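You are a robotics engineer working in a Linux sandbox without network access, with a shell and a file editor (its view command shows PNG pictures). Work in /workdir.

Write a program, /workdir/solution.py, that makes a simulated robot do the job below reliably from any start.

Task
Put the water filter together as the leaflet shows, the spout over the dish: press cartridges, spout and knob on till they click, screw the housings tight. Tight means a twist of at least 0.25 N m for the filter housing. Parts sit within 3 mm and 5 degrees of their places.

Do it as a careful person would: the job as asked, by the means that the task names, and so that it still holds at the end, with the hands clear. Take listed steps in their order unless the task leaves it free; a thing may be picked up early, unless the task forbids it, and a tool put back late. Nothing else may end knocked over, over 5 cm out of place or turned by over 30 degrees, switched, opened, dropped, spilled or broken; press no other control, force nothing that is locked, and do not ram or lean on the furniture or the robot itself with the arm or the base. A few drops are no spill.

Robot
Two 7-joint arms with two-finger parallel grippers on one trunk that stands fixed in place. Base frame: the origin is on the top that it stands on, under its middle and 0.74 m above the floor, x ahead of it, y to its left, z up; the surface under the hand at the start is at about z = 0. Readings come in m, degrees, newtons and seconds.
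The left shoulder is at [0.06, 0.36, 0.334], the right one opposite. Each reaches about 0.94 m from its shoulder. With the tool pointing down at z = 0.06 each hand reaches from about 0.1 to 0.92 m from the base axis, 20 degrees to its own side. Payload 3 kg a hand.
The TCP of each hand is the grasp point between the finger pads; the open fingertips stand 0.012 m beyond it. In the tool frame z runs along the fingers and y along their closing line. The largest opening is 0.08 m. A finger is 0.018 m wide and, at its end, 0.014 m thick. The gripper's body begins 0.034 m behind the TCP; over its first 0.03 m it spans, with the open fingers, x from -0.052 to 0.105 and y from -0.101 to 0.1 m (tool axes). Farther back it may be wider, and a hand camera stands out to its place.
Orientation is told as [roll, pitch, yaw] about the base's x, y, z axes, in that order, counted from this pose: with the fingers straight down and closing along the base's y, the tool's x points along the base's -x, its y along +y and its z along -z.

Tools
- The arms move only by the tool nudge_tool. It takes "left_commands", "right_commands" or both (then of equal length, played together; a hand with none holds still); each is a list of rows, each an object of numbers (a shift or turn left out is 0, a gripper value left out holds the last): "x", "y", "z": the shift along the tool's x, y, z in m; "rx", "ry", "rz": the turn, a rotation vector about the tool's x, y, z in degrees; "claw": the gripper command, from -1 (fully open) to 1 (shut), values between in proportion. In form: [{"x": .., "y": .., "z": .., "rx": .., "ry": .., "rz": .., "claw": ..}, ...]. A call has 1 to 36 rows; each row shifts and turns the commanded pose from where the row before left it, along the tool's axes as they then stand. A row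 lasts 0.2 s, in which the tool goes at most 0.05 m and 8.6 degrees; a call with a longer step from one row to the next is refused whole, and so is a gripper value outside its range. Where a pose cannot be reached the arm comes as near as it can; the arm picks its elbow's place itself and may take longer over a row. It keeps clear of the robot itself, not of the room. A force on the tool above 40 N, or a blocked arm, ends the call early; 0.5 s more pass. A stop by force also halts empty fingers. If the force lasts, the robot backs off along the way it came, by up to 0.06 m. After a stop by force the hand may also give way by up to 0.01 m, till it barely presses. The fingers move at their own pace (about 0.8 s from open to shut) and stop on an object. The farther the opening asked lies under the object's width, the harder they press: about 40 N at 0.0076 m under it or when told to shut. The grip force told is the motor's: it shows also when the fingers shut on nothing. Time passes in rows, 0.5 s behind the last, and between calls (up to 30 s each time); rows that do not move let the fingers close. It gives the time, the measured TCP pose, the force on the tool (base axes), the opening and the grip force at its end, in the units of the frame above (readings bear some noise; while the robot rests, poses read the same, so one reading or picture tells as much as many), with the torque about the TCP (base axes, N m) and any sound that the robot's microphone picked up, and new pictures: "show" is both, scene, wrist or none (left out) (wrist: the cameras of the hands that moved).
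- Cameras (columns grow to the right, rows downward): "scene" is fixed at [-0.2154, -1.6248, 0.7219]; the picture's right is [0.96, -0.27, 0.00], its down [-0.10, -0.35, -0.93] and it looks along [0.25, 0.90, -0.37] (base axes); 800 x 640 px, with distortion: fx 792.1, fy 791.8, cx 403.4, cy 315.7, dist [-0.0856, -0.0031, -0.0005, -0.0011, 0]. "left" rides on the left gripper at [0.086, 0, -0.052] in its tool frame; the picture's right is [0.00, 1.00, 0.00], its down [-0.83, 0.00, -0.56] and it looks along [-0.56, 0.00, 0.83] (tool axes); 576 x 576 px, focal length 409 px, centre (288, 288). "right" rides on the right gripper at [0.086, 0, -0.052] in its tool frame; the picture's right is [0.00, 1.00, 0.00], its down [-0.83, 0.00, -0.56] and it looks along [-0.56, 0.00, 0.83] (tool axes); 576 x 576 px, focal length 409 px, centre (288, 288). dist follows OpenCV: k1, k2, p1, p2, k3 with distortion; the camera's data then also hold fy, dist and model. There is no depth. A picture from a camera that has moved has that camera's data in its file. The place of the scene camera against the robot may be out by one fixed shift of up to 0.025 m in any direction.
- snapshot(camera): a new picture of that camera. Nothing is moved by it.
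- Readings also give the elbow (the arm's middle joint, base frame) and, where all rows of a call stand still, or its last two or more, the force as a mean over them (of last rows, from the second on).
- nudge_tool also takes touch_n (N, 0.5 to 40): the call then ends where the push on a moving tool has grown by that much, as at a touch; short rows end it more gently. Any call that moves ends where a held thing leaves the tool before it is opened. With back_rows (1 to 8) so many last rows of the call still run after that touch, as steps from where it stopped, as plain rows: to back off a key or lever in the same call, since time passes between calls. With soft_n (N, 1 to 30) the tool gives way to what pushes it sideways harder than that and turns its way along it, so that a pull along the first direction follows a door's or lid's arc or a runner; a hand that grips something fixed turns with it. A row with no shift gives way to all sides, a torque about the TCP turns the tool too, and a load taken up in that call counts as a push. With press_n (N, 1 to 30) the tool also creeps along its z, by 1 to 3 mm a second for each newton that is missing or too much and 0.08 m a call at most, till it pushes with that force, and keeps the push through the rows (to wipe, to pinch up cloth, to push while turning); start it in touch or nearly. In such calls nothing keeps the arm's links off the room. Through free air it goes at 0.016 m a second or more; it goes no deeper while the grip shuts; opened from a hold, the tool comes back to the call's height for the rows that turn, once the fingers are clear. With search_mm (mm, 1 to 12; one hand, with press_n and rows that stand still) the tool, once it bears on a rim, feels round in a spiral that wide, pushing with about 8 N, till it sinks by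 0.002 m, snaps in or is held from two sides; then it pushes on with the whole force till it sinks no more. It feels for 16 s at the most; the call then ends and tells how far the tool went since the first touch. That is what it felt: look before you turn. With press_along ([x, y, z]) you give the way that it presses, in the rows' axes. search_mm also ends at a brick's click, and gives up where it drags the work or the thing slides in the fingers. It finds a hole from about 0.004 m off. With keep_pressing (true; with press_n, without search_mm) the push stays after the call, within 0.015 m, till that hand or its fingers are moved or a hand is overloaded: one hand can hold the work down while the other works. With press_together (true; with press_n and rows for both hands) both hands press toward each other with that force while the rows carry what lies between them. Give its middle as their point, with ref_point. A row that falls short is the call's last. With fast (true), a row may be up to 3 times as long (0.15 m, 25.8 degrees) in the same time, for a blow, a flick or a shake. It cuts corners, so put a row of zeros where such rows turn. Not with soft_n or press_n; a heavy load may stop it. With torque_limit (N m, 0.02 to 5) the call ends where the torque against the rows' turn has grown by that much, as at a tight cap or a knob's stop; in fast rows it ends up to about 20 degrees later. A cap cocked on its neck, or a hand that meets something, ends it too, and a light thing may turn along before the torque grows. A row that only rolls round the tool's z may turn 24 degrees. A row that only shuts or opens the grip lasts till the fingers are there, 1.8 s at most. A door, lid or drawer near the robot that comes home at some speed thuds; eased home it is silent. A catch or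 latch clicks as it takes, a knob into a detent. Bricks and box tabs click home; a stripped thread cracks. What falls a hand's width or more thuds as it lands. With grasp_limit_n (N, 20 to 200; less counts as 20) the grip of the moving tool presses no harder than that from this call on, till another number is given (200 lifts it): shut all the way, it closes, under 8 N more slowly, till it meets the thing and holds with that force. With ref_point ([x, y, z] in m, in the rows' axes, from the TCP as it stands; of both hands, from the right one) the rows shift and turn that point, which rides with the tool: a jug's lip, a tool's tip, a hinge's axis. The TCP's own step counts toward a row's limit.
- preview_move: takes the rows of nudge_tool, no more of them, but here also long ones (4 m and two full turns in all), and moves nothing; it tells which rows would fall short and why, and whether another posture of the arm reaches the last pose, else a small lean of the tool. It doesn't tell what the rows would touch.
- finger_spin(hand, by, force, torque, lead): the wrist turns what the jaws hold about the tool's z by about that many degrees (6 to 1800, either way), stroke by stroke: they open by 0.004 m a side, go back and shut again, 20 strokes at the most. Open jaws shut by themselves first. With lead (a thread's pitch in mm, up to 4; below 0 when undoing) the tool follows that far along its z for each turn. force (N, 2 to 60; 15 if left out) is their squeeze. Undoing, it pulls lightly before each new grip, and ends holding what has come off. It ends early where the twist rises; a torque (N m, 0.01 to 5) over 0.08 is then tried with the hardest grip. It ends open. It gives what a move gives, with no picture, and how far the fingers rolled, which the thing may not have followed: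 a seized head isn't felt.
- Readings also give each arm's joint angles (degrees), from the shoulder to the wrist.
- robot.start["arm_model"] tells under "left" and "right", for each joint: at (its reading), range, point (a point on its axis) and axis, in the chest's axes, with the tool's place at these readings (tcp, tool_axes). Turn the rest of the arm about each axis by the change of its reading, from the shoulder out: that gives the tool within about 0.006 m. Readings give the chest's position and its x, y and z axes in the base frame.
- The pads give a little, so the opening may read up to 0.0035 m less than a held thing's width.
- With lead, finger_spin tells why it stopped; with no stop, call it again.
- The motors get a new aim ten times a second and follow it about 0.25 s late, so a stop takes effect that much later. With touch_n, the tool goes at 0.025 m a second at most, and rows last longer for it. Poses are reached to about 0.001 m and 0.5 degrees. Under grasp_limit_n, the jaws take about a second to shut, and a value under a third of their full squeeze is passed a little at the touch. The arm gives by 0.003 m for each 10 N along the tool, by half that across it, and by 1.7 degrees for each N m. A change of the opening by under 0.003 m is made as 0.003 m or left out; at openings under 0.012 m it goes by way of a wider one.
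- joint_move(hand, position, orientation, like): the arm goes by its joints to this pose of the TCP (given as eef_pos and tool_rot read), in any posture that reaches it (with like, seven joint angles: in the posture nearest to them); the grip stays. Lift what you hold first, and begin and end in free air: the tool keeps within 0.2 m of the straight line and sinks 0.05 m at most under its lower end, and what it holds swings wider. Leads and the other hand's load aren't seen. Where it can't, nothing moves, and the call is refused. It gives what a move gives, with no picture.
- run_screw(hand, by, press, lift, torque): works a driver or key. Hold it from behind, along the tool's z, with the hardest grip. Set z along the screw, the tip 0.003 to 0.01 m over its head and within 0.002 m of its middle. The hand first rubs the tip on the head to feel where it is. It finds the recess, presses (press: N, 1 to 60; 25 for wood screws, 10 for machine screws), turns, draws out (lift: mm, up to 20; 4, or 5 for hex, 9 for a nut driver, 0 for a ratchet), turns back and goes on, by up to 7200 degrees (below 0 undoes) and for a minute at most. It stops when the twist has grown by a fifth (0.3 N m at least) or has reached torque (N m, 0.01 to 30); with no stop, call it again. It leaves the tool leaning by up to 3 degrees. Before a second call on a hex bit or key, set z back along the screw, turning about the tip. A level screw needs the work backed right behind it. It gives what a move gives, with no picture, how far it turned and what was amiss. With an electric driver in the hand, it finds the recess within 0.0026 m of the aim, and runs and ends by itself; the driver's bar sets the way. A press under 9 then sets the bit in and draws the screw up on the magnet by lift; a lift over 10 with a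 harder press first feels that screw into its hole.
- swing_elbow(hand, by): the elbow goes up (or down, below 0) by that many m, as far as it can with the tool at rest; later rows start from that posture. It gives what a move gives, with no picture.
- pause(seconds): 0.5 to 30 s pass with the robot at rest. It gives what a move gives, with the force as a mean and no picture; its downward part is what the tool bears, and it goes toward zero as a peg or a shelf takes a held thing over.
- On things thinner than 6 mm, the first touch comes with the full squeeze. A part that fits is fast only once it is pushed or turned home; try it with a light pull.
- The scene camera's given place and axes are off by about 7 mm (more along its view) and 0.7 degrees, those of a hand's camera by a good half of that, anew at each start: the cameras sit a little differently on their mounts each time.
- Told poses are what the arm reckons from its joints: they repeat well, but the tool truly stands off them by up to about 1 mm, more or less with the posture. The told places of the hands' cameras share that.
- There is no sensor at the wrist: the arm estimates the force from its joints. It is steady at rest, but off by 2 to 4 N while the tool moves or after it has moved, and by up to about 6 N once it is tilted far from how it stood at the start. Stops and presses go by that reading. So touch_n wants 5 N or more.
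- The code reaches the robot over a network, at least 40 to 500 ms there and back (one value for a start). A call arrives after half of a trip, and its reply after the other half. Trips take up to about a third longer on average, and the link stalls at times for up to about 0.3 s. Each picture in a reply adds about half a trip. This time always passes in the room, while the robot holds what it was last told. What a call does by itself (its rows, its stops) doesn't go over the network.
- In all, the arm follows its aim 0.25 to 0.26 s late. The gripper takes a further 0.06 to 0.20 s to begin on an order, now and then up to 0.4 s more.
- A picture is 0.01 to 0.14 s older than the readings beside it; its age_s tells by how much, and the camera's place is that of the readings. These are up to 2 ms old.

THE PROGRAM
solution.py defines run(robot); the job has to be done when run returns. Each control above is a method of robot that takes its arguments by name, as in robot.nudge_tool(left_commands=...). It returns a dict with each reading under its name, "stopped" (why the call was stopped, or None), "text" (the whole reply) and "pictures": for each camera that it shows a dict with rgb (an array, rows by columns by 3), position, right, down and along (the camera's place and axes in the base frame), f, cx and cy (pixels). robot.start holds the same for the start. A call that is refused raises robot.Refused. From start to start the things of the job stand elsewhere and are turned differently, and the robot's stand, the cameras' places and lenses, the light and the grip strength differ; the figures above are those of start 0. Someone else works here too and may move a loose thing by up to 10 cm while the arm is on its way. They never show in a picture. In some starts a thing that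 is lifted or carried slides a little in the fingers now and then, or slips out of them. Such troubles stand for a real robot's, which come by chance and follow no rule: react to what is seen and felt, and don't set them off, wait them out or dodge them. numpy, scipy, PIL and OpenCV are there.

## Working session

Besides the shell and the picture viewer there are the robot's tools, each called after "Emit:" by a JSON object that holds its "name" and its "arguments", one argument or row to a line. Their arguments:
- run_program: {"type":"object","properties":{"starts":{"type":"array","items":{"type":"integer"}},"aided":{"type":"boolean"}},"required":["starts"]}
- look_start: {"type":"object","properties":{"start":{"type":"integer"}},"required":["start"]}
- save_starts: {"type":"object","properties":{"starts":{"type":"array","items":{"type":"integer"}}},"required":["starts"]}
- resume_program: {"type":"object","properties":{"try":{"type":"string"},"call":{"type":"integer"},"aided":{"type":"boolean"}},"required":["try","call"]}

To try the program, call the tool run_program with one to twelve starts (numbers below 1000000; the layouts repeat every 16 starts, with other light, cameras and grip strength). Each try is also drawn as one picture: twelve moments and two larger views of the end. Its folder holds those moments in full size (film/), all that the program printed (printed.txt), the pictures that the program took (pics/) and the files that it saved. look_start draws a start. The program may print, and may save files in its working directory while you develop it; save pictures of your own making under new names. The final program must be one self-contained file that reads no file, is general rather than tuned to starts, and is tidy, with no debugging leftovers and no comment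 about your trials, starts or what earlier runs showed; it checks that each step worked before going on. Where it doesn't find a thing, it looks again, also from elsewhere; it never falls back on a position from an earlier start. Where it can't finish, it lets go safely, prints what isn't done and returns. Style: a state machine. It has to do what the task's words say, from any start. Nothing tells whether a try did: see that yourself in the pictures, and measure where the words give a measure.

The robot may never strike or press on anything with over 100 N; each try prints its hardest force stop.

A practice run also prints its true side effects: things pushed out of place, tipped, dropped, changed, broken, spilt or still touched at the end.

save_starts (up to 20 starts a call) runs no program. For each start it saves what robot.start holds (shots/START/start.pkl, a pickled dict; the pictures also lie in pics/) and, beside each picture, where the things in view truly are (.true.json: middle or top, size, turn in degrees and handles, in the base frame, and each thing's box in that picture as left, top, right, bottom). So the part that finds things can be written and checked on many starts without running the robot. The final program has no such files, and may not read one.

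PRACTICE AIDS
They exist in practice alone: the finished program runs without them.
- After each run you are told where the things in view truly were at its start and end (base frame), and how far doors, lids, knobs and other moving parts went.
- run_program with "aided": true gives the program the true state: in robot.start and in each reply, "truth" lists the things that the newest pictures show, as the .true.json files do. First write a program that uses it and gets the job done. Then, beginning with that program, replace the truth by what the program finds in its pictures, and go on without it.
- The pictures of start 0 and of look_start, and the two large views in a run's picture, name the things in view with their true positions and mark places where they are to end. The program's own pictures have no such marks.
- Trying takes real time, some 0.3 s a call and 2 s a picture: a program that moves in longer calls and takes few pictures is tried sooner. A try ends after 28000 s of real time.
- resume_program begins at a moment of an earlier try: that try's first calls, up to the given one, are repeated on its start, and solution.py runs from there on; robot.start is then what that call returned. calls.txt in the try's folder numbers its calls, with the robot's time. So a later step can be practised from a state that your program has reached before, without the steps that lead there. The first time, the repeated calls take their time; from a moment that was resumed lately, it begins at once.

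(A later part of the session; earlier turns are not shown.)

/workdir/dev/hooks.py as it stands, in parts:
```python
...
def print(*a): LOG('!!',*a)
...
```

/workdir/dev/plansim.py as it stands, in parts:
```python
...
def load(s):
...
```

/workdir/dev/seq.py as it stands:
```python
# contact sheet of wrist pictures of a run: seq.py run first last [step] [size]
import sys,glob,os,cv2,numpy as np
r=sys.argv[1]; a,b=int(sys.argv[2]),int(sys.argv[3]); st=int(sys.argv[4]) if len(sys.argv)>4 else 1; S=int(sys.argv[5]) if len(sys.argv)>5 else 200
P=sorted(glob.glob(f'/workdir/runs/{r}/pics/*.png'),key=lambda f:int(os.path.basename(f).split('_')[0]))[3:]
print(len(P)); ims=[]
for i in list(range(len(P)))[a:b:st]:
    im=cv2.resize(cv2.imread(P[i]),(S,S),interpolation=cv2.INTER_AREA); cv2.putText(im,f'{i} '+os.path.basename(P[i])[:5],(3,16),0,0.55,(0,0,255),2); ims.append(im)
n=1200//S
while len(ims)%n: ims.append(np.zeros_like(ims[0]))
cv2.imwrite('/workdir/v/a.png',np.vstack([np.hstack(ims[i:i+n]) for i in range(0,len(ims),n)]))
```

View /workdir/v/a.png

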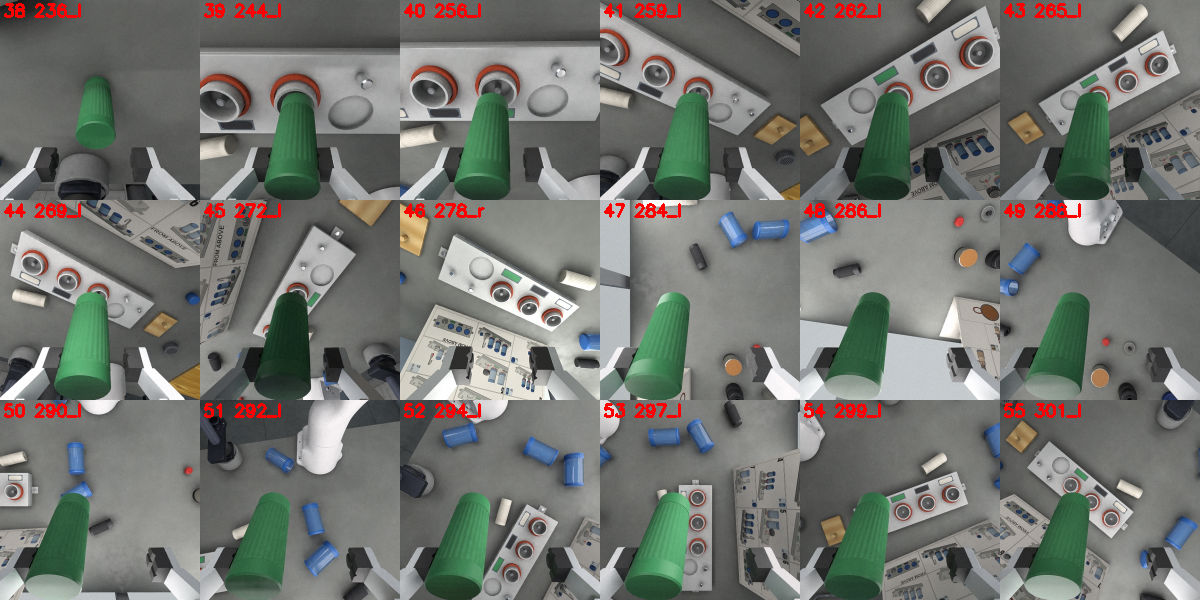

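```bash
cd /workdir && python3 - <<'P'
import cv2,numpy as np
ims=[cv2.imread(f'runs/074_start319/pics/{n}_left.png') for n in (244,256,284,292)]
ims=[cv2.resize(i[236:576,0:576],None,fx=1.1,fy=1.1) for i in ims]
cv2.imwrite('v/b.png',np.vstack([np.hstack(ims[:2]),np.hstack(ims[2:])]))
P
python3 dev/seq.py 074_start319 56 92 1 133; grep -l "doesn't stay on its seat" runs/*/printed.txt runs/*/log.txt; sed -n 60,137p src/60_arm.py; grep -n "def release_width" -A5 src/*.py; grep -n "RETREAT" src/*.py | head -3
```

```text
146
runs/074_start319/printed.txt
runs/045_start157/log.txt
runs/051_start228/log.txt
runs/051_start229/log.txt
            self.clicked = heard.rfind("snap") > heard.rfind("pop")
        return reply

    @property
    def parked(self):
        return length(origin(self.pose) - origin(self.park)) < 0.05

    def easiest(self, pose):
        postures = self.chain.solve(pose)
        return postures[self.chain.strain(postures).argmin()]

    def link_balls(self, postures):
        frames = self.chain.frames(postures)
        return np.concatenate([carry_balls(frames[..., i, :, :], balls * [1, 1 if i % 2 else -self.side, 1, 1])
                               for i, balls in LINK_BALLS.items()], -2)

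    def rows(self, poses):
        steps = invert(np.concatenate([self.pose[None], poses[:-1]])) @ poses
        numbers = np.hstack([origin(steps), np.degrees(turn_between(np.eye(4), steps))])
        return [dict(zip(("x", "y", "z", "rx", "ry", "rz"), row)) for row in numbers.tolist()]

    def nudge(self, rows, **options):
        return self.read(self.robot.nudge_tool(**{f"{self.hand}_commands": rows}, **options))

    def in_reach(self, poses, *onward):
        """Asks the robot whether the arm can follow the poses without meeting its own body."""
        marks = np.unique(np.linspace(0, len(poses) - 1, 24).round().astype(int))
        reply = self.robot.preview_move(**{f"{self.hand}_commands": self.rows(np.array([*poses[marks], *onward]))})
        return "every row is in reach" in reply["text"]

    def travel(self, poses, step=BRISK, exactly=True):
        rows = self.rows(polyline([self.pose, *poses], step, 8.4)) + [{}, {}]
        for first in range(0, len(rows), 36):
            reply = self.nudge(rows[first:first + 36])
            if reply["stopped"]:
                raise Halt(reply["stopped"])
        if exactly and differ(self.pose, poses[-1], 0.012, 3.5):
            raise Halt("the arm fell short")

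    def go(self, pose, step=0.03):
        self.travel(line(self.pose, pose, step))

    def rise(self, height):
        self.go(moved(self.pose, height * UP))

    def follow(self, route, *onward, step=BRISK):
        """Takes the route, after making sure that the arm can go on to the poses behind it."""
        for leg in route.legs:
            last = leg is route.legs[-1]
            if last and route.hop is not None:
                stages = math.ceil(np.abs(route.hop - self.posture).max())
                for posture in np.linspace(self.posture, route.hop, stages + 1)[1:]:
                    self.hop(posture)
            if not self.in_reach(leg, *onward * last):
                raise Halt("the way is out of reach")
            self.travel(leg, step)

    def hop(self, posture):
        """Changes to another posture, high above the table."""
        pose = self.chain.tool(posture)
        angles = Rotation.from_matrix((pose @ TOOL_DOWN)[:3, :3]).as_euler("xyz", degrees=True)
        reply = self.robot.joint_move(hand=self.hand, position=origin(pose).tolist(), orientation=angles.tolist(),
                                      like=self.chain.readings(posture).tolist())
        if self.read(reply)["stopped"]:
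            raise Halt(reply["stopped"])

    def feel(self, pose, step=0.01, force=7):
        """Moves to the pose or until the hand meets something. Returns how far it fell short."""
        step = max(step, length(origin(pose) - origin(self.pose)) / 30)
        self.nudge(self.rows(line(self.pose, pose, step)), touch_n=force)
        return float(length(origin(pose) - origin(self.pose)))

    def press(self, force, **options):
        """Presses straight down, then takes most of the strain off the arm again."""
        self.nudge([{}] * 8, press_n=force, press_along=(-UP @ self.pose[:3, :3]).tolist(), **options)
        if not options:
            self.nudge(self.rows(moved(self.pose, 0.0002 * force * UP)[None]))

src/66_planning.py:112:def release_width(grip):
src/66_planning.py-113-    return min(grip.width + (0.01 if grip.fits else 0.024), 0.08)
src/66_planning.py-114-
src/66_planning.py-115-
src/66_planning.py-116-def tightness(balls, tools, solids, offsets):
src/66_planning.py-117-    """A cost for how closely the hand passes the solids at these poses, and shifted from them; infinite on contact."""
src/62_routes.py:5:APPROACH, RETREAT = 0.06, 0.05
src/62_routes.py:104:    onward = np.concatenate([straight(entry, end, 3), straight(end, backed(end, RETREAT), 2)])
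src/62_routes.py:139:        back = np.concatenate([[end, backed(end, RETREAT), end], straight(end, entry, 3), down[1:]])
```

View /workdir/v/b.png

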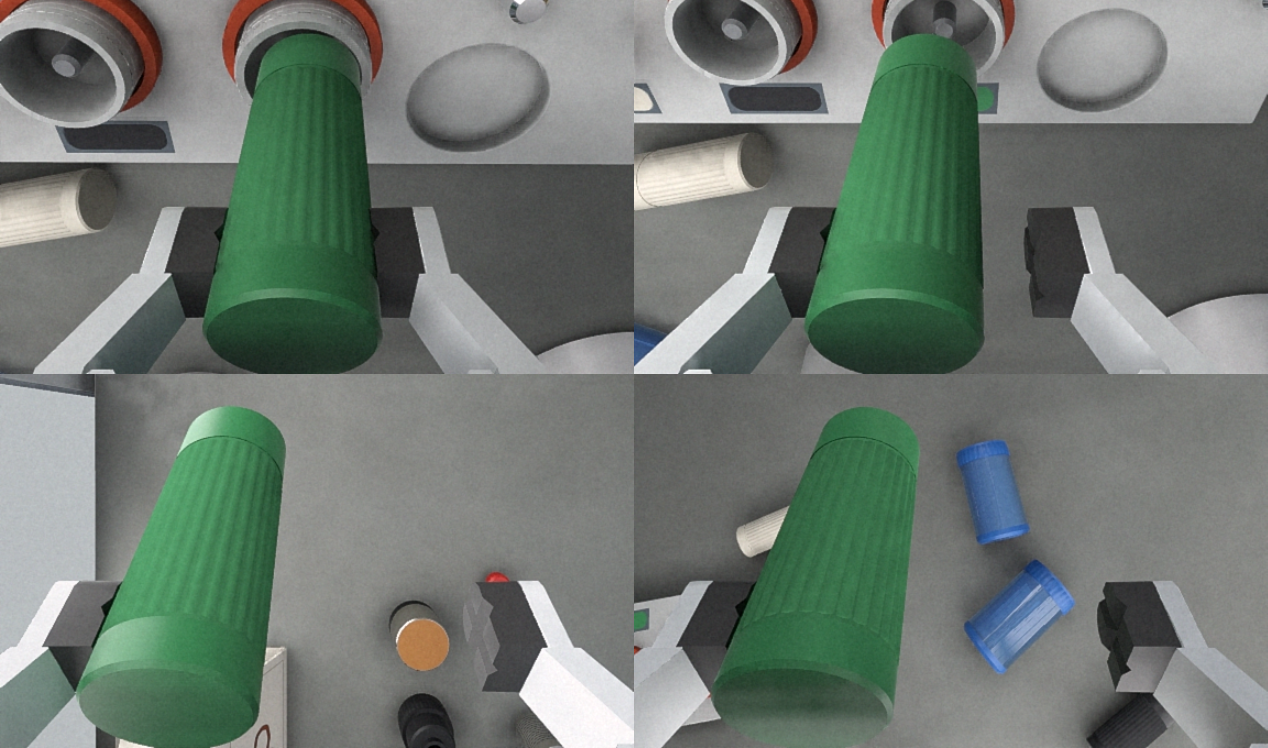

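View /workdir/v/a.png

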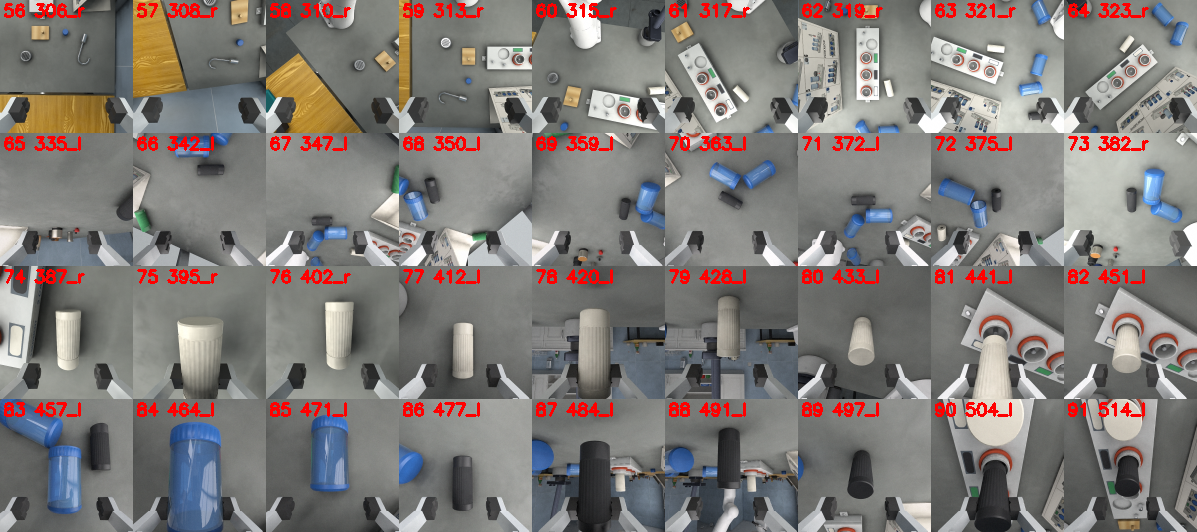

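```bash
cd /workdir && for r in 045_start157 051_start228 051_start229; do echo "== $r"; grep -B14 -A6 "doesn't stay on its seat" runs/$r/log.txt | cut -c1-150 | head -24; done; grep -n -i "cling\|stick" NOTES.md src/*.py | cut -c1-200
```

```text
== 045_start157
   v53 check d(0.2 0.0 -0.0) turn 0 sup 0.78 truth-fit (-0.2 -1.3 0.5)
PLAN 608s left green cartridge at [0.57  0.49  0.042] grip z52 tilt 0 -> seat
   v54 appro d(0.7 -0.4 -0.0) turn 0 sup 0.84 truth-fit (-0.9 -0.9 0.5)
   width 0.0326
   v55 fit green d(-0.5 0.6 0.8) rot[0 0 0] sup 0.61 truth-fit (-0.9 -0.8 -18.1)
   feel off (0.7 0.3 3.2)
   stopped: stopped in row 8 (left hand): it sank and bears again, or is held from two sides; the commanded pose is now the measured one
   press 10 {'search_mm': 4} h 22.3  touch: [0.0019, 0.001, -0.0048]
   press 15  h 22.2 
   heard: snap
   press 22  h 18.5 
   heard: pop
   v56 seatfit check green d(1.7 -3.8 -1.9) turn 0.7 s 0.17
   v57 seatfit check green d(3.2 0.4 1.6) turn 0.7 s 0.23
!! Setback: the green cartridge doesn't stay on its seat
LOOK_AGAIN
SURVEY
   heard: thud, thud
   v63 seatfit survey dish d(-0.7 -0.3 -0.7) turn 0.5 s 0.48
SURVEYED ['white', 'black', 'green'] missing ['green cartridge'] base (410.4 130.3 -0.0) ['(-3.1 -0.3 -8.5)', '(1.0 -6.9 2.0)']
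!! Setback: no green cartridge is found
== 051_start228
PLAN 864s right white cartridge at [0.19  0.041 0.042] grip z52 tilt 0 -> seat
   v83 appro d(0.1 0.7 0.0) turn 0 sup 0.72 truth-fit (-0.5 -0.5 0.5)
   width 0.0331
   v84 fit white d(-0.7 -0.5 1.9) rot[0 0 0] sup 0.94 truth-fit (0.0 -1.5 -17.0)
   v84 fit base d(-0.7 0.7 -0.3) rot[0 0 0] sup 0.90 
   feel off (0.2 0.2 2.9)
   stopped: stopped in row 8 (right hand): it sank and bears again, or is held from two sides; the commanded pose is now the measured one
   press 10 {'search_mm': 4} h 21.7  touch: [-0.0018, 0.0018, -0.0055]
   press 15  h 21.6 
   heard: snap
   press 22  h 17.4 
   heard: pop
   v85 seatfit check white d(-1.9 -3.8 2.0) turn 1.1 s 0.14
   v86 seatfit check white d(-0.5 0.9 1.0) turn 0.5 s 0.28
!! Setback: the white cartridge doesn't stay on its seat
LOOK_AGAIN
   orient white 0.45
SURVEY
   heard: thud
   orient black 0.82
   v96 seatfit survey dish d(0.3 0.2 0.6) turn 0.2 s 0.56
== 051_start229
LOOK_AGAIN
PLAN 1484s right spout at [0.464 0.04  0.122] grip z125 tilt 0 -> seat
   v97 appro d(-0.5 -1.3 -0.0) turn 0 sup 0.58 truth-fit (-43.1 -10.4 -16.2)
   width 0.0075
   v98 fit spout d(-0.4 0.4 -0.4) rot[0 0 0] sup 0.37 truth-fit (47.3 0.4 -14.7)
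   feel off (-0.3 0.1 18.7)
   press 10 {'search_mm': 4} h 16.1  touch: [0.0001, 0.0008, -0.0005]
   press 15  h 16.0 
   stopped: stopped in row 3 (right hand): the force on the tool passed its limit at 40 N (the readings are from after the stop); the commanded pose i
   heard: snap
   press 22  h 15.0 
   v99 seatfit check spout d(-0.0 -0.1 0.1) turn 1.3 s 0.64
   v100 seatfit check spout d(-0.2 -0.1 -0.5) turn 0.5 s 0.70
   v100 seatfit check spout d(-0.0 0.1 0.3) turn 0.5 s 0.55
!! Setback: the spout doesn't stay on its seat
LOOK_AGAIN
   hop err 0.0
   hop err 6.0
   hop err 1.0
   hop err 0.0
   hop err 2.0
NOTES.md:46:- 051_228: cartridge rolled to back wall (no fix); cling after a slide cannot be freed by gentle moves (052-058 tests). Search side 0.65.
src/55_world.py:22:    passed every rim that it could stick on once it is less than entered above it.
src/66_planning.py:376:        """Presses down a ring that sticks round its neck, with one finger on its high side."""
```

View /workdir/runs/074_start323/film.png

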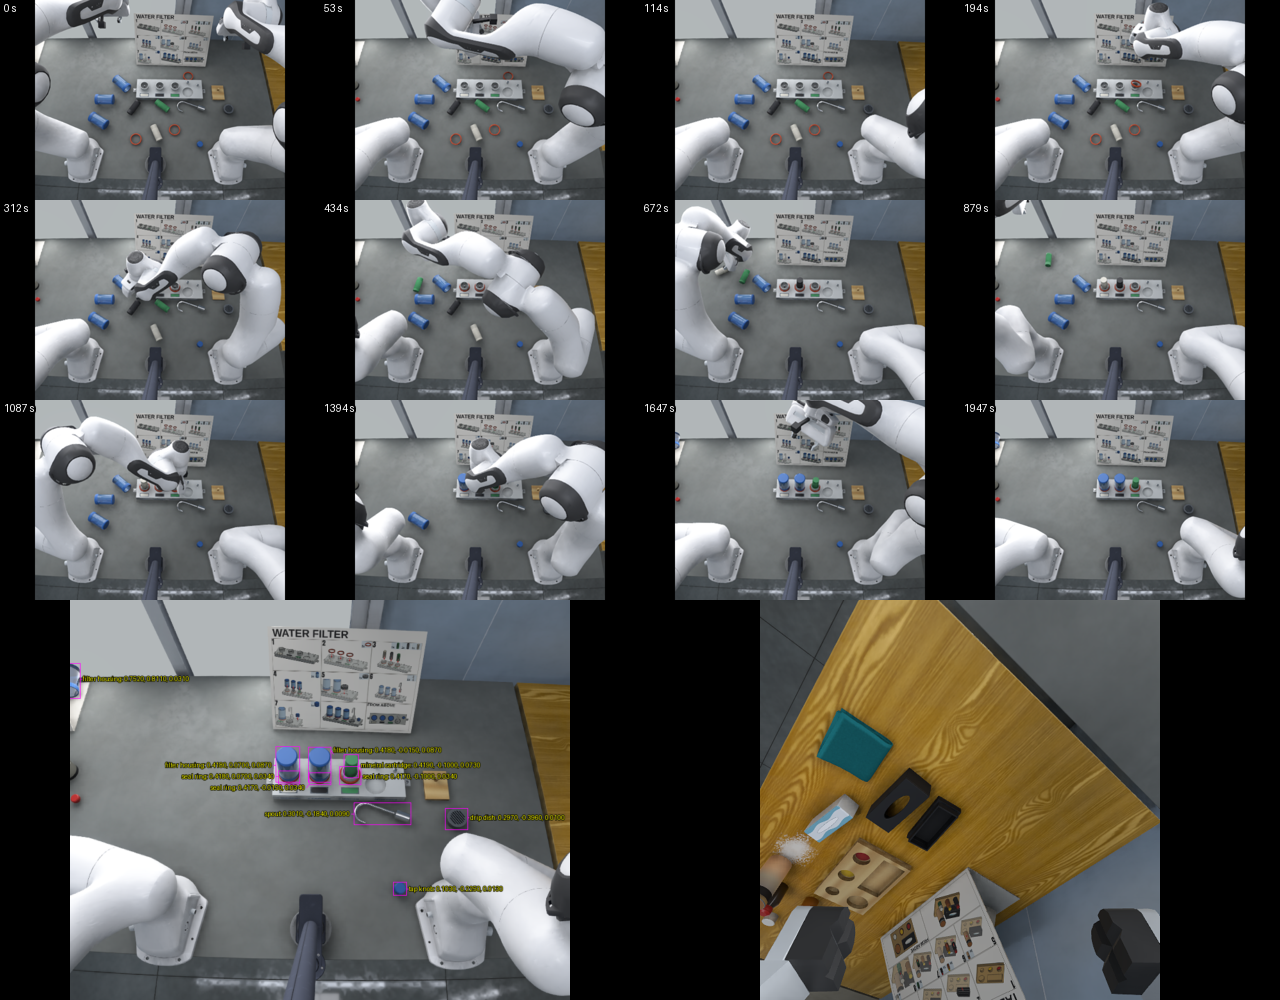

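```bash
cd /workdir; for r in runs/05[2-8]_*; do echo "== $r"; cat $r/printed.txt | cut -c1-200 | head -12; awk '/^def run\(robot\)/{buf=""} {buf=buf"\n"$0} END{print buf}' $r/solution.py | cut -c1-190 | tail -14; done
```

```text
== runs/052_start228
start pos [0.3663, 0.1228, 0.1005] F [-1.8, -3.2, 11.0] T [-0.26, 0.4, 0.15] w 0.0328 g 35.7 |  | None
pause pos [0.3663, 0.1228, 0.1005] F [-1.9, -3.3, 11.0] T [-0.24, 0.41, 0.14] w 0.0328 g 35.8 |  | None
open pos [0.369, 0.1214, 0.1005] F [5.8, -1.4, 0.1] T [-0.1, 0.09, 0.25] w 0.042 g 0.1 |  | None
pause pos [0.3689, 0.1215, 0.1005] F [5.9, -1.3, 0.1] T [-0.1, 0.1, 0.23] w 0.042 g 0.1 |  | None
up pos [0.369, 0.1216, 0.1005] F [5.2, -2.2, 4.4] T [-0.12, 0.2, 0.26] w 0.042 g 0.0 |  | None
up pos [0.3689, 0.1216, 0.1005] F [6.0, -1.2, 0.3] T [-0.1, 0.11, 0.26] w 0.042 g 0.1 |  | None
up pos [0.3687, 0.1214, 0.1005] F [6.9, 0.1, -4.2] T [-0.07, 0.0, 0.26] w 0.0418 g 0.0 |  | None
up pos [0.3685, 0.1212, 0.1006] F [8.1, 1.7, -8.7] T [-0.03, -0.1, 0.24] w 0.0418 g 0.0 |  | None
up pos [0.3682, 0.1209, 0.1006] F [8.7, 2.6, -11.3] T [0.0, -0.17, 0.25] w 0.0418 g 0.0 |  | None
wide pos [0.383, 0.1163, 0.1013] F [32.0, -4.8, -3.1] T [-0.09, 0.14, 0.07] w 0.0751 g 0.0 |  | None

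def run(robot):
    show('start',robot.start)
    show('pause',robot.pause(seconds=0.5))
    show('open',robot.nudge_tool(right_commands=[{'claw':1-0.043/0.04},{}]))
    robot.snapshot(camera='right')
    show('pause',robot.pause(seconds=0.5))
    for i in range(5):
        show('up',robot.nudge_tool(right_commands=[{'z':-0.002},{}]))
    robot.snapshot(camera='right')
    show('wide',robot.nudge_tool(right_commands=[{'claw':-1},{},{},{}]))
    robot.snapshot(camera='right')
== runs/053_start228
open pos [0.3689, 0.1213, 0.1005] F [6.2, -0.5, -1.1] T [-0.15, 0.16, 0.12] w 0.042 g 0.0 |  | None
shut pos [0.3662, 0.1226, 0.101] F [1.4, 0.8, -0.9] T [-0.22, 0.26, 0.2] w 0.0328 g 35.8 |  | None
open pos [0.3686, 0.1213, 0.1008] F [6.1, -0.2, -2.4] T [-0.24, 0.06, 0.23] w 0.042 g 0.1 |  | None
roll+ pos [0.3682, 0.1215, 0.1005] F [2.4, -5.1, 9.1] T [-0.2, 0.17, 0.27] w 0.042 g 0.0 |  | None
roll- pos [0.368, 0.122, 0.1005] F [1.8, -3.1, 8.4] T [-0.13, 0.32, 0.15] w 0.0426 g 0.0 |  | None
roll0 pos [0.3681, 0.1219, 0.1005] F [0.6, -3.6, 8.3] T [-0.2, 0.21, 0.35] w 0.0423 g 0.0 |  | None
down pos [0.3682, 0.1222, 0.1003] F [-0.3, -8.8, 25.4] T [-0.3, 0.61, 0.31] w 0.0423 g 0.1 |  | None
down pos [0.3687, 0.1228, 0.1002] F [-2.0, -12.2, 34.5] T [-0.41, 0.85, 0.3] w 0.0426 g 0.1 |  | None
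back pos [0.3678, 0.1221, 0.1004] F [2.3, -3.4, 8.4] T [-0.2, 0.2, 0.31] w 0.0423 g 0.1 |  | None
x+ pos [0.3677, 0.1183, 0.1009] F [9.8, 12.6, 0.8] T [0.53, -0.04, 0.22] w 0.0418 g 0.0 |  | None
x- pos [0.37, 0.1243, 0.1007] F [-2.4, -23.9, 15.9] T [-0.73, 0.59, 0.18] w 0.0423 g 0.1 |  | None
x0 pos [0.3679, 0.1224, 0.1004] F [3.5, -3.5, 9.0] T [-0.21, 0.3, 0.23] w 0.0423 g 0.1 |  | None
    show('open',op(0.043))
    show('shut',op(0))
    show('open',op(0.043))
    show('roll+',N([{'rz':8}]*2+[{},{}]))
    show('roll-',N([{'rz':-8}]*4+[{},{}]))
    show('roll0',N([{'rz':8}]*2+[{},{}]))
    robot.snapshot(camera='right')
    show('down',N([{'z':0.002}]*4+[{},{}]))
    show('down',N([{'z':0.002}]*2+[{},{}]))
    show('back',N([{'z':-0.002}]*6+[{},{}]))
    show('x+',N([{'x':0.002}]*5+[{},{}]))
    show('x-',N([{'x':-0.002}]*10+[{},{}]))
    show('x0',N([{'x':0.002}]*5+[{},{}]))
    robot.snapshot(camera='right')
== runs/054_start228
start pos [0.3662, 0.1227, 0.1048] F [0.1, -0.6, 0.1] T [-0.26, 0.15, 0.15] w 0.0328 g 36.1 |  | stopped in row 8 (right hand): it sank and bears again, or is held from two sides; the commanded pose i
open pos [0.3676, 0.1218, 0.1043] F [3.5, -0.8, -1.6] T [-0.06, 0.12, 0.28] w 0.0423 g 0.0 |  | None
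up pos [0.3666, 0.1227, 0.1206] F [0.9, 0.4, 0.1] T [-0.12, 0.23, 0.07] w 0.0429 g 0.2 |  | None

def run(robot):
    N=lambda rows,**k: robot.nudge_tool(right_commands=rows,**k)
    op=lambda w: N([{'claw':1-w/0.04},{},{}])
    show('start',robot.start)
    show('open',op(0.043))
    robot.snapshot(camera='right')
    show('up',N([{'z':-0.004}]*4+[{},{}]))
    robot.snapshot(camera='right')
== runs/055_start228
start pos [0.3695, 0.12, 0.1219] F [0.4, -0.2, -1.6] T [-0.02, 0.11, 0.22] w 0.0331 g 36.1 |  | None
open pos [0.3695, 0.12, 0.1218] F [0.4, -0.4, -1.5] T [-0.01, 0.11, 0.22] w 0.0429 g 0.2 |  | None
up pos [0.3692, 0.1204, 0.1377] F [2.0, 0.2, -1.0] T [-0.14, 0.3, 0.25] w 0.0429 g 0.1 |  | None

def run(robot):
    N=lambda rows,**k: robot.nudge_tool(right_commands=rows,**k)
    op=lambda w: N([{'claw':1-w/0.04},{},{}])
    show('start',robot.start)
    show('open',op(0.043))
    robot.snapshot(camera='right')
    show('up',N([{'z':-0.004}]*4+[{},{}]))
    robot.snapshot(camera='right')
== runs/056_start228
up pos [0.3693, 0.1199, 0.1524] F [0.9, 0.3, -1.1] w 0.0328 |  | None [[0.37, 0.119, 0.125]]
open pos [0.3693, 0.1199, 0.1521] F [0.8, 0.2, -1.0] w 0.0429 |  | None [[0.365, 0.12, 0.124]]
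open pos [0.3693, 0.1199, 0.152] F [0.9, 0.3, -1.1] w 0.06 |  | None [[0.357, 0.123, 0.124]]
open pos [0.3693, 0.1199, 0.1519] F [0.9, 0.3, -1.0] w 0.0699 |  | None [[0.352, 0.124, 0.124]]
open pos [0.3694, 0.1202, 0.1519] F [0.8, 0.2, -1.0] w 0.08 |  | None [[0.347, 0.125, 0.124]]
open pos [0.3694, 0.1202, 0.1519] F [0.8, 0.3, -1.0] w 0.08 |  | None [[0.347, 0.125, 0.124]]
wait pos [0.3694, 0.1201, 0.1519] F [0.8, 0.2, -1.0] w 0.08 |  | None [[0.347, 0.125, 0.124]]
wait pos [0.3694, 0.1201, 0.1519] F [0.8, 0.2, -1.0] w 0.08 |  | None [[0.347, 0.125, 0.124]]
wait pos [0.3694, 0.1202, 0.1519] F [0.9, 0.3, -1.0] w 0.08 |  | None [[0.347, 0.125, 0.124]]
shake pos [0.3697, 0.1201, 0.1519] F [-0.5, 0.1, -0.9] w 0.08 |  | None [[0.347, 0.125, 0.124]]
shake pos [0.3694, 0.1202, 0.1522] F [1.1, 0.0, -0.5] w 0.08 |  | None [[0.347, 0.125, 0.124]]
shake pos [0.3696, 0.1198, 0.152] F [1.2, 0.5, -1.1] w 0.08 |  | None [[0.347, 0.125, 0.124]]

def run(robot):
    N=lambda rows,**k: robot.nudge_tool(right_commands=rows,show='wrist',**k)
    op=lambda w: N([{'claw':1-w/0.04},{},{},{},{}])
    show('up',N([{'z':-0.01}]*3+[{},{}]))
    for w in (0.043,0.06,0.07,0.08,0.08): show('open',op(w))
    for i in range(3): show('wait',N([{}]*30))
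    show('shake',N([{'y':0.04},{'y':-0.04}]*3+[{},{}]))
    show('shake',N([{'z':-0.04},{'z':0.04}]*3+[{},{}]))
    show('shake',N([{'x':-0.04},{'x':0.04}]*3+[{},{}]))
== runs/057_start228
up pos [0.3688, 0.1197, 0.2221] [0.0, 0.0, 75.1] F [0.9, 0.2, -1.1] w 0.0328 |  | None [[0.369, 0.119, 0.194]]
open pos [0.3688, 0.1197, 0.2217] [0.0, 0.0, 75.1] F [0.9, 0.2, -1.1] w 0.08 |  | None [[0.346, 0.125, 0.194]]
ry pos [0.3695, 0.1207, 0.2216] [0.0, 40.0, 75.0] F [1.3, 1.0, -1.9] w 0.08 |  | None [[0.343, 0.108, 0.201]]
ry pos [0.369, 0.1205, 0.2221] [0.2, -40.0, 74.9] F [1.7, 0.1, 0.9] w 0.08 |  | None [[0.352, 0.143, 0.201]]
ry pos [0.3691, 0.1197, 0.2221] [-0.3, -0.1, 75.1] F [0.5, 0.0, -0.4] w 0.08 |  | None [[0.347, 0.125, 0.194]]
rx pos [0.3694, 0.1197, 0.2224] [-40.2, 0.0, 75.0] F [1.6, -1.1, 0.7] w 0.08 |  | None [[0.37, 0.119, 0.186]]
rx pos [0.3695, 0.1201, 0.2222] [39.8, 0.0, 75.0] F [1.3, 2.3, -2.1] w 0.08 |  | None [[0.335, 0.129, 0.216]]
rx pos [0.3692, 0.1195, 0.2223] [-0.3, 0.0, 75.1] F [-0.8, -0.1, -0.5] w 0.08 |  | None [[0.347, 0.125, 0.195]]
rz pos [0.3693, 0.1201, 0.2216] [0.0, -0.3, 35.3] F [2.1, 0.3, 0.0] w 0.08 |  | None [[0.356, 0.139, 0.194]]
rz pos [0.3692, 0.1206, 0.2217] [-0.2, 0.1, 114.9] F [-0.4, -0.5, -0.4] w 0.08 |  | None [[0.349, 0.11, 0.194]]
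rz pos [0.3696, 0.1203, 0.2218] [-0.2, 0.0, 75.0] F [0.0, 0.0, -0.1] w 0.08 |  | None [[0.348, 0.125, 0.194]]

def run(robot):
    N=lambda rows,**k: robot.nudge_tool(right_commands=rows,show='wrist',**k)
    op=lambda w: N([{'claw':1-w/0.04},{},{},{},{}])
    show('up',N([{'z':-0.02}]*5+[{},{}]))
    show('open',op(0.08))
    for k in ('ry','rx','rz'):
        show(k,N([{k:8}]*5+[{}]*5))
        show(k,N([{k:-8}]*10+[{}]*5))
        show(k,N([{k:8}]*5+[{}]*5))
== runs/058_start228
open pos [0.3689, 0.1213, 0.1005] [-1.0, 0.8, 74.4] F [6.2, -0.5, -1.1] T [-0.15, 0.16, 0.12] w 0.042 |  | None
ry pos [0.3703, 0.1244, 0.1009] [-0.9, 5.7, 74.3] F [7.6, -0.2, 3.0] T [1.29, -0.22, 0.1] w 0.0418 |  | None
ry pos [0.3678, 0.1171, 0.1008] [-0.4, -4.7, 74.6] F [0.8, -13.1, 13.6] T [-1.61, 0.79, 0.28] w 0.042 |  | None
ry pos [0.3685, 0.122, 0.1004] [-0.9, 0.7, 74.5] F [2.2, -3.5, 8.9] T [-0.22, 0.29, 0.26] w 0.0423 |  | None
wider pos [0.3712, 0.1207, 0.1008] [-1.1, 0.6, 74.4] F [5.5, -0.7, -0.1] T [-0.24, 0.11, 0.34] w 0.049 |  | None
back pos [0.3694, 0.1215, 0.1007] [-0.9, 0.8, 74.5] F [1.6, -0.7, 0.6] T [-0.17, 0.27, 0.28] w 0.0429 |  | None
rx pos [0.3681, 0.1221, 0.1022] [-5.8, 0.8, 74.5] F [3.0, -6.2, 12.7] T [-0.17, 1.1, 0.11] w 0.0423 |  | None
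rx pos [0.3676, 0.1222, 0.0985] [5.1, 0.7, 74.7] F [3.6, -1.5, 4.3] T [-0.47, 0.3, 0.26] w 0.0426 |  | None
rx pos [0.368, 0.1223, 0.1007] [-0.7, 0.6, 74.5] F [4.1, -2.5, 8.7] T [-0.29, 0.32, 0.15] w 0.0423 |  | None
wider pos [0.3708, 0.1209, 0.1005] [-1.1, 0.5, 74.4] F [6.1, 0.1, -0.5] T [-0.34, 0.07, 0.2] w 0.049 |  | None
back pos [0.3691, 0.1216, 0.1009] [-1.1, 0.5, 74.4] F [2.3, -0.2, 1.0] T [-0.24, 0.13, 0.25] w 0.0426 |  | None
rz pos [0.3678, 0.1211, 0.1003] [-0.6, -0.5, 14.7] F [3.2, -8.9, 9.9] T [0.08, 0.34, 0.29] w 0.0415 |  | None

def run(robot):
    N=lambda rows,**k: robot.nudge_tool(right_commands=rows,**k)
    op=lambda w: N([{'claw':1-w/0.04},{},{}])
    show('open',op(0.043))
    for k,a in (('ry',2),('rx',1.5),('rz',15)):
        show(k,N([{k:a}]*4+[{}]*2))
        show(k,N([{k:-a}]*8+[{}]*2))
        show(k,N([{k:a}]*4+[{}]*2))
        show('wider',op(0.05)); show('back',op(0.043))
```

```bash
cd /workdir && python3 - <<'P'
import pickle,numpy as np
for r,a,b,key in (('051_start228',84,104,'sediment'),('045_start157',55,72,'mineral')):
    print(r)
    for n in range(a,b):
        d=pickle.load(open(f'runs/{r}/view{n:03d}.pkl','rb'))
        t=[np.round(x['centre'],3).tolist() for x in d['truth'] or [] if key in x.get('name',x.get('kind',''))]
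        print(n,d['state'],d['hand'],d['tool'][:3,3].round(3),d['tool'][:3,2].round(2),round(d['width'],3),t)
P
grep -n snapshot runs/051_start228/calls.txt | sed -n 84,104p | awk '{printf "%s@%s ",$1,$2}'; echo; grep -n snapshot runs/045_start157/calls.txt | sed -n 55,72p | awk '{printf "%s@%s ",$1,$2}'; echo; sed -n 260,296p runs/074_start319/calls.txt | tr '\n' ';'
```

```text
051_start228
84 align right [0.369 0.12  0.122] [ 0.  0. -1.] 0.033 [[0.37, 0.119, 0.094]]
85 check right [0.365 0.123 0.146] [ 0.01 -0.02 -1.  ] 0.044 [[0.361, 0.123, 0.118]]
86 check right [0.365 0.114 0.236] [-0.14 -0.25 -0.96] 0.044 [[0.357, 0.109, 0.21]]
87 check right [0.417 0.147 0.228] [ 0.  0. -1.] 0.044 [[0.42, 0.142, 0.2]]
88 look_again right [0.46  0.068 0.302] [ 0.  0. -1.] 0.044 [[0.458, 0.063, 0.274]]
89 look_again right [0.34  0.104 0.322] [-0.26 -0.14 -0.96] 0.044 [[0.33, 0.103, 0.295]]
90 look_again right [0.422 0.212 0.302] [-0. -0. -1.] 0.044 [[0.427, 0.209, 0.274]]
91 look_again left [0.316 0.212 0.303] [-0. -0. -1.] 0.08 [[0.252, -0.715, 0.43]]
92 look_again left [ 0.293 -0.092  0.288] [ 0.01 -0.   -1.  ] 0.08 [[0.252, -0.715, 0.43]]
93 look_again left [ 0.385 -0.251  0.288] [-0.  0. -1.] 0.08 [[0.252, -0.715, 0.43]]
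94 look_again left [ 0.265 -0.214  0.308] [-0.25 -0.15 -0.96] 0.08 [[0.252, -0.715, 0.43]]
95 look_again left [ 0.385 -0.146  0.287] [-0.    0.01 -1.  ] 0.08 [[0.252, -0.715, 0.43]]
96 survey left [0.54  0.563 0.409] [ 0.   -0.56 -0.83] 0.08 [[0.252, -0.715, 0.43]]
97 survey left [0.477 0.534 0.416] [-0.14 -0.02 -0.99] 0.08 [[0.252, -0.715, 0.43]]
98 survey left [0.321 0.639 0.403] [-0.51 -0.44 -0.74] 0.08 [[0.252, -0.715, 0.43]]
99 survey left [0.492 0.359 0.429] [-0.56  0.01 -0.83] 0.08 [[0.252, -0.715, 0.43]]
100 survey left [0.392 0.218 0.401] [-0.77  0.13 -0.62] 0.08 [[0.252, -0.715, 0.43]]
101 survey left [0.291 0.044 0.39 ] [-0.28  0.48 -0.83] 0.08 [[0.252, -0.715, 0.43]]
102 survey left [0.42  0.018 0.429] [-0.    0.56 -0.83] 0.08 [[0.252, -0.715, 0.43]]
103 survey left [ 0.419 -0.114  0.409] [-0.52  0.19 -0.83] 0.08 [[0.252, -0.715, 0.43]]
045_start157
55 align left [0.417 0.101 0.121] [-0.01  0.   -1.  ] 0.032 [[0.416, 0.101, 0.093]]
56 check left [0.421 0.102 0.148] [-0.02 -0.02 -1.  ] 0.044 [[0.423, 0.096, 0.12]]
57 check left [0.46  0.101 0.232] [-0.55  0.   -0.83] 0.044 [[0.443, 0.095, 0.209]]
58 check left [0.446 0.148 0.227] [-0. -0. -1.] 0.044 [[0.441, 0.151, 0.199]]
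59 look_again left [0.471 0.192 0.301] [-0. -0. -1.] 0.044 [[0.466, 0.195, 0.273]]
60 look_again left [0.384 0.1   0.322] [-0.29  0.   -0.96] 0.044 [[0.375, 0.094, 0.296]]
61 look_again right [0.508 0.047 0.303] [ 0.  0. -1.] 0.08 [[0.254, 0.716, 0.432]]
62 look_again right [ 0.418 -0.005  0.302] [ 0.  0. -1.] 0.08 [[0.254, 0.716, 0.432]]
63 survey left [0.541 0.562 0.41 ] [-0.   -0.55 -0.83] 0.08 [[0.564, 0.546, 0.387]]
64 survey left [0.476 0.533 0.417] [-0.13 -0.03 -0.99] 0.08 [[0.476, 0.509, 0.389]]
65 survey left [0.322 0.64  0.404] [-0.51 -0.43 -0.74] 0.08 [[0.322, 0.609, 0.383]]
66 survey left [0.493 0.359 0.429] [-0.56 -0.   -0.83] 0.08 [[0.422, 0.801, 0.017]]
67 survey left [0.39  0.219 0.401] [-0.77  0.14 -0.62] 0.08 [[0.422, 0.801, 0.017]]
68 survey left [0.292 0.043 0.39 ] [-0.28  0.48 -0.83] 0.08 [[0.422, 0.801, 0.017]]
69 survey left [0.42  0.017 0.428] [-0.    0.56 -0.83] 0.08 [[0.422, 0.801, 0.017]]
70 survey left [ 0.419 -0.115  0.409] [-0.53  0.19 -0.83] 0.08 [[0.422, 0.801, 0.017]]
71 survey left [0.432 0.028 0.409] [-0.43 -0.36 -0.83] 0.08 [[0.422, 0.801, 0.017]]
397:397@897.0 407:407@921.0 410:410@924.5 413:413@933.1 416:416@938.6 419:419@946.2 423:423@956.5 429:429@976.5 432:432@985.5 435:435@992.9 439:439@1004.2 443:443@1014.7 449:449@1032.7 451:451@1036.9 453:453@1040.0 455:455@1043.4 457:457@1045.9 459:459@1049.3 461:461@1052.1 463:463@1055.8 465:465@1059.3 
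311:311@629.3 321:321@651.5 324:324@655.9 327:327@663.0 330:330@665.8 333:333@673.0 339:339@690.6 342:342@695.6 348:348@714.8 350:350@718.5 352:352@721.2 354:354@724.2 356:356@726.4 358:358@729.4 360:360@731.8 362:362@735.1 364:364@738.3 369:369@750.5 
260 518.2 s snapshot;261 521.0 s nudge_tool;262 521.1 s snapshot;263 521.2 s preview_move;264 529.0 s nudge_tool;265 530.4 s nudge_tool;266 533.0 s nudge_tool;267 533.1 s snapshot;268 536.5 s nudge_tool;269 536.6 s snapshot;270 539.0 s nudge_tool;271 539.1 s snapshot;272 541.9 s nudge_tool;273 542.0 s snapshot;274 543.8 s nudge_tool;275 543.9 s snapshot;276 546.5 s nudge_tool;277 546.6 s snapshot;278 548.6 s nudge_tool;279 548.7 s snapshot;280 551.8 s nudge_tool;281 551.9 s snapshot;282 554.7 s nudge_tool;283 554.8 s snapshot;284 584.9 s preview_move;285 592.7 s nudge_tool;286 594.2 s nudge_tool;287 594.3 s preview_move;288 595.5 s nudge_tool;289 597.6 s joint_move;290 599.9 s joint_move;291 599.9 s preview_move;292 603.9 s nudge_tool;293 604.0 s preview_move;294 604.1 s snapshot;295 604.5 s preview_move;296 607.0 s nudge_tool;
```

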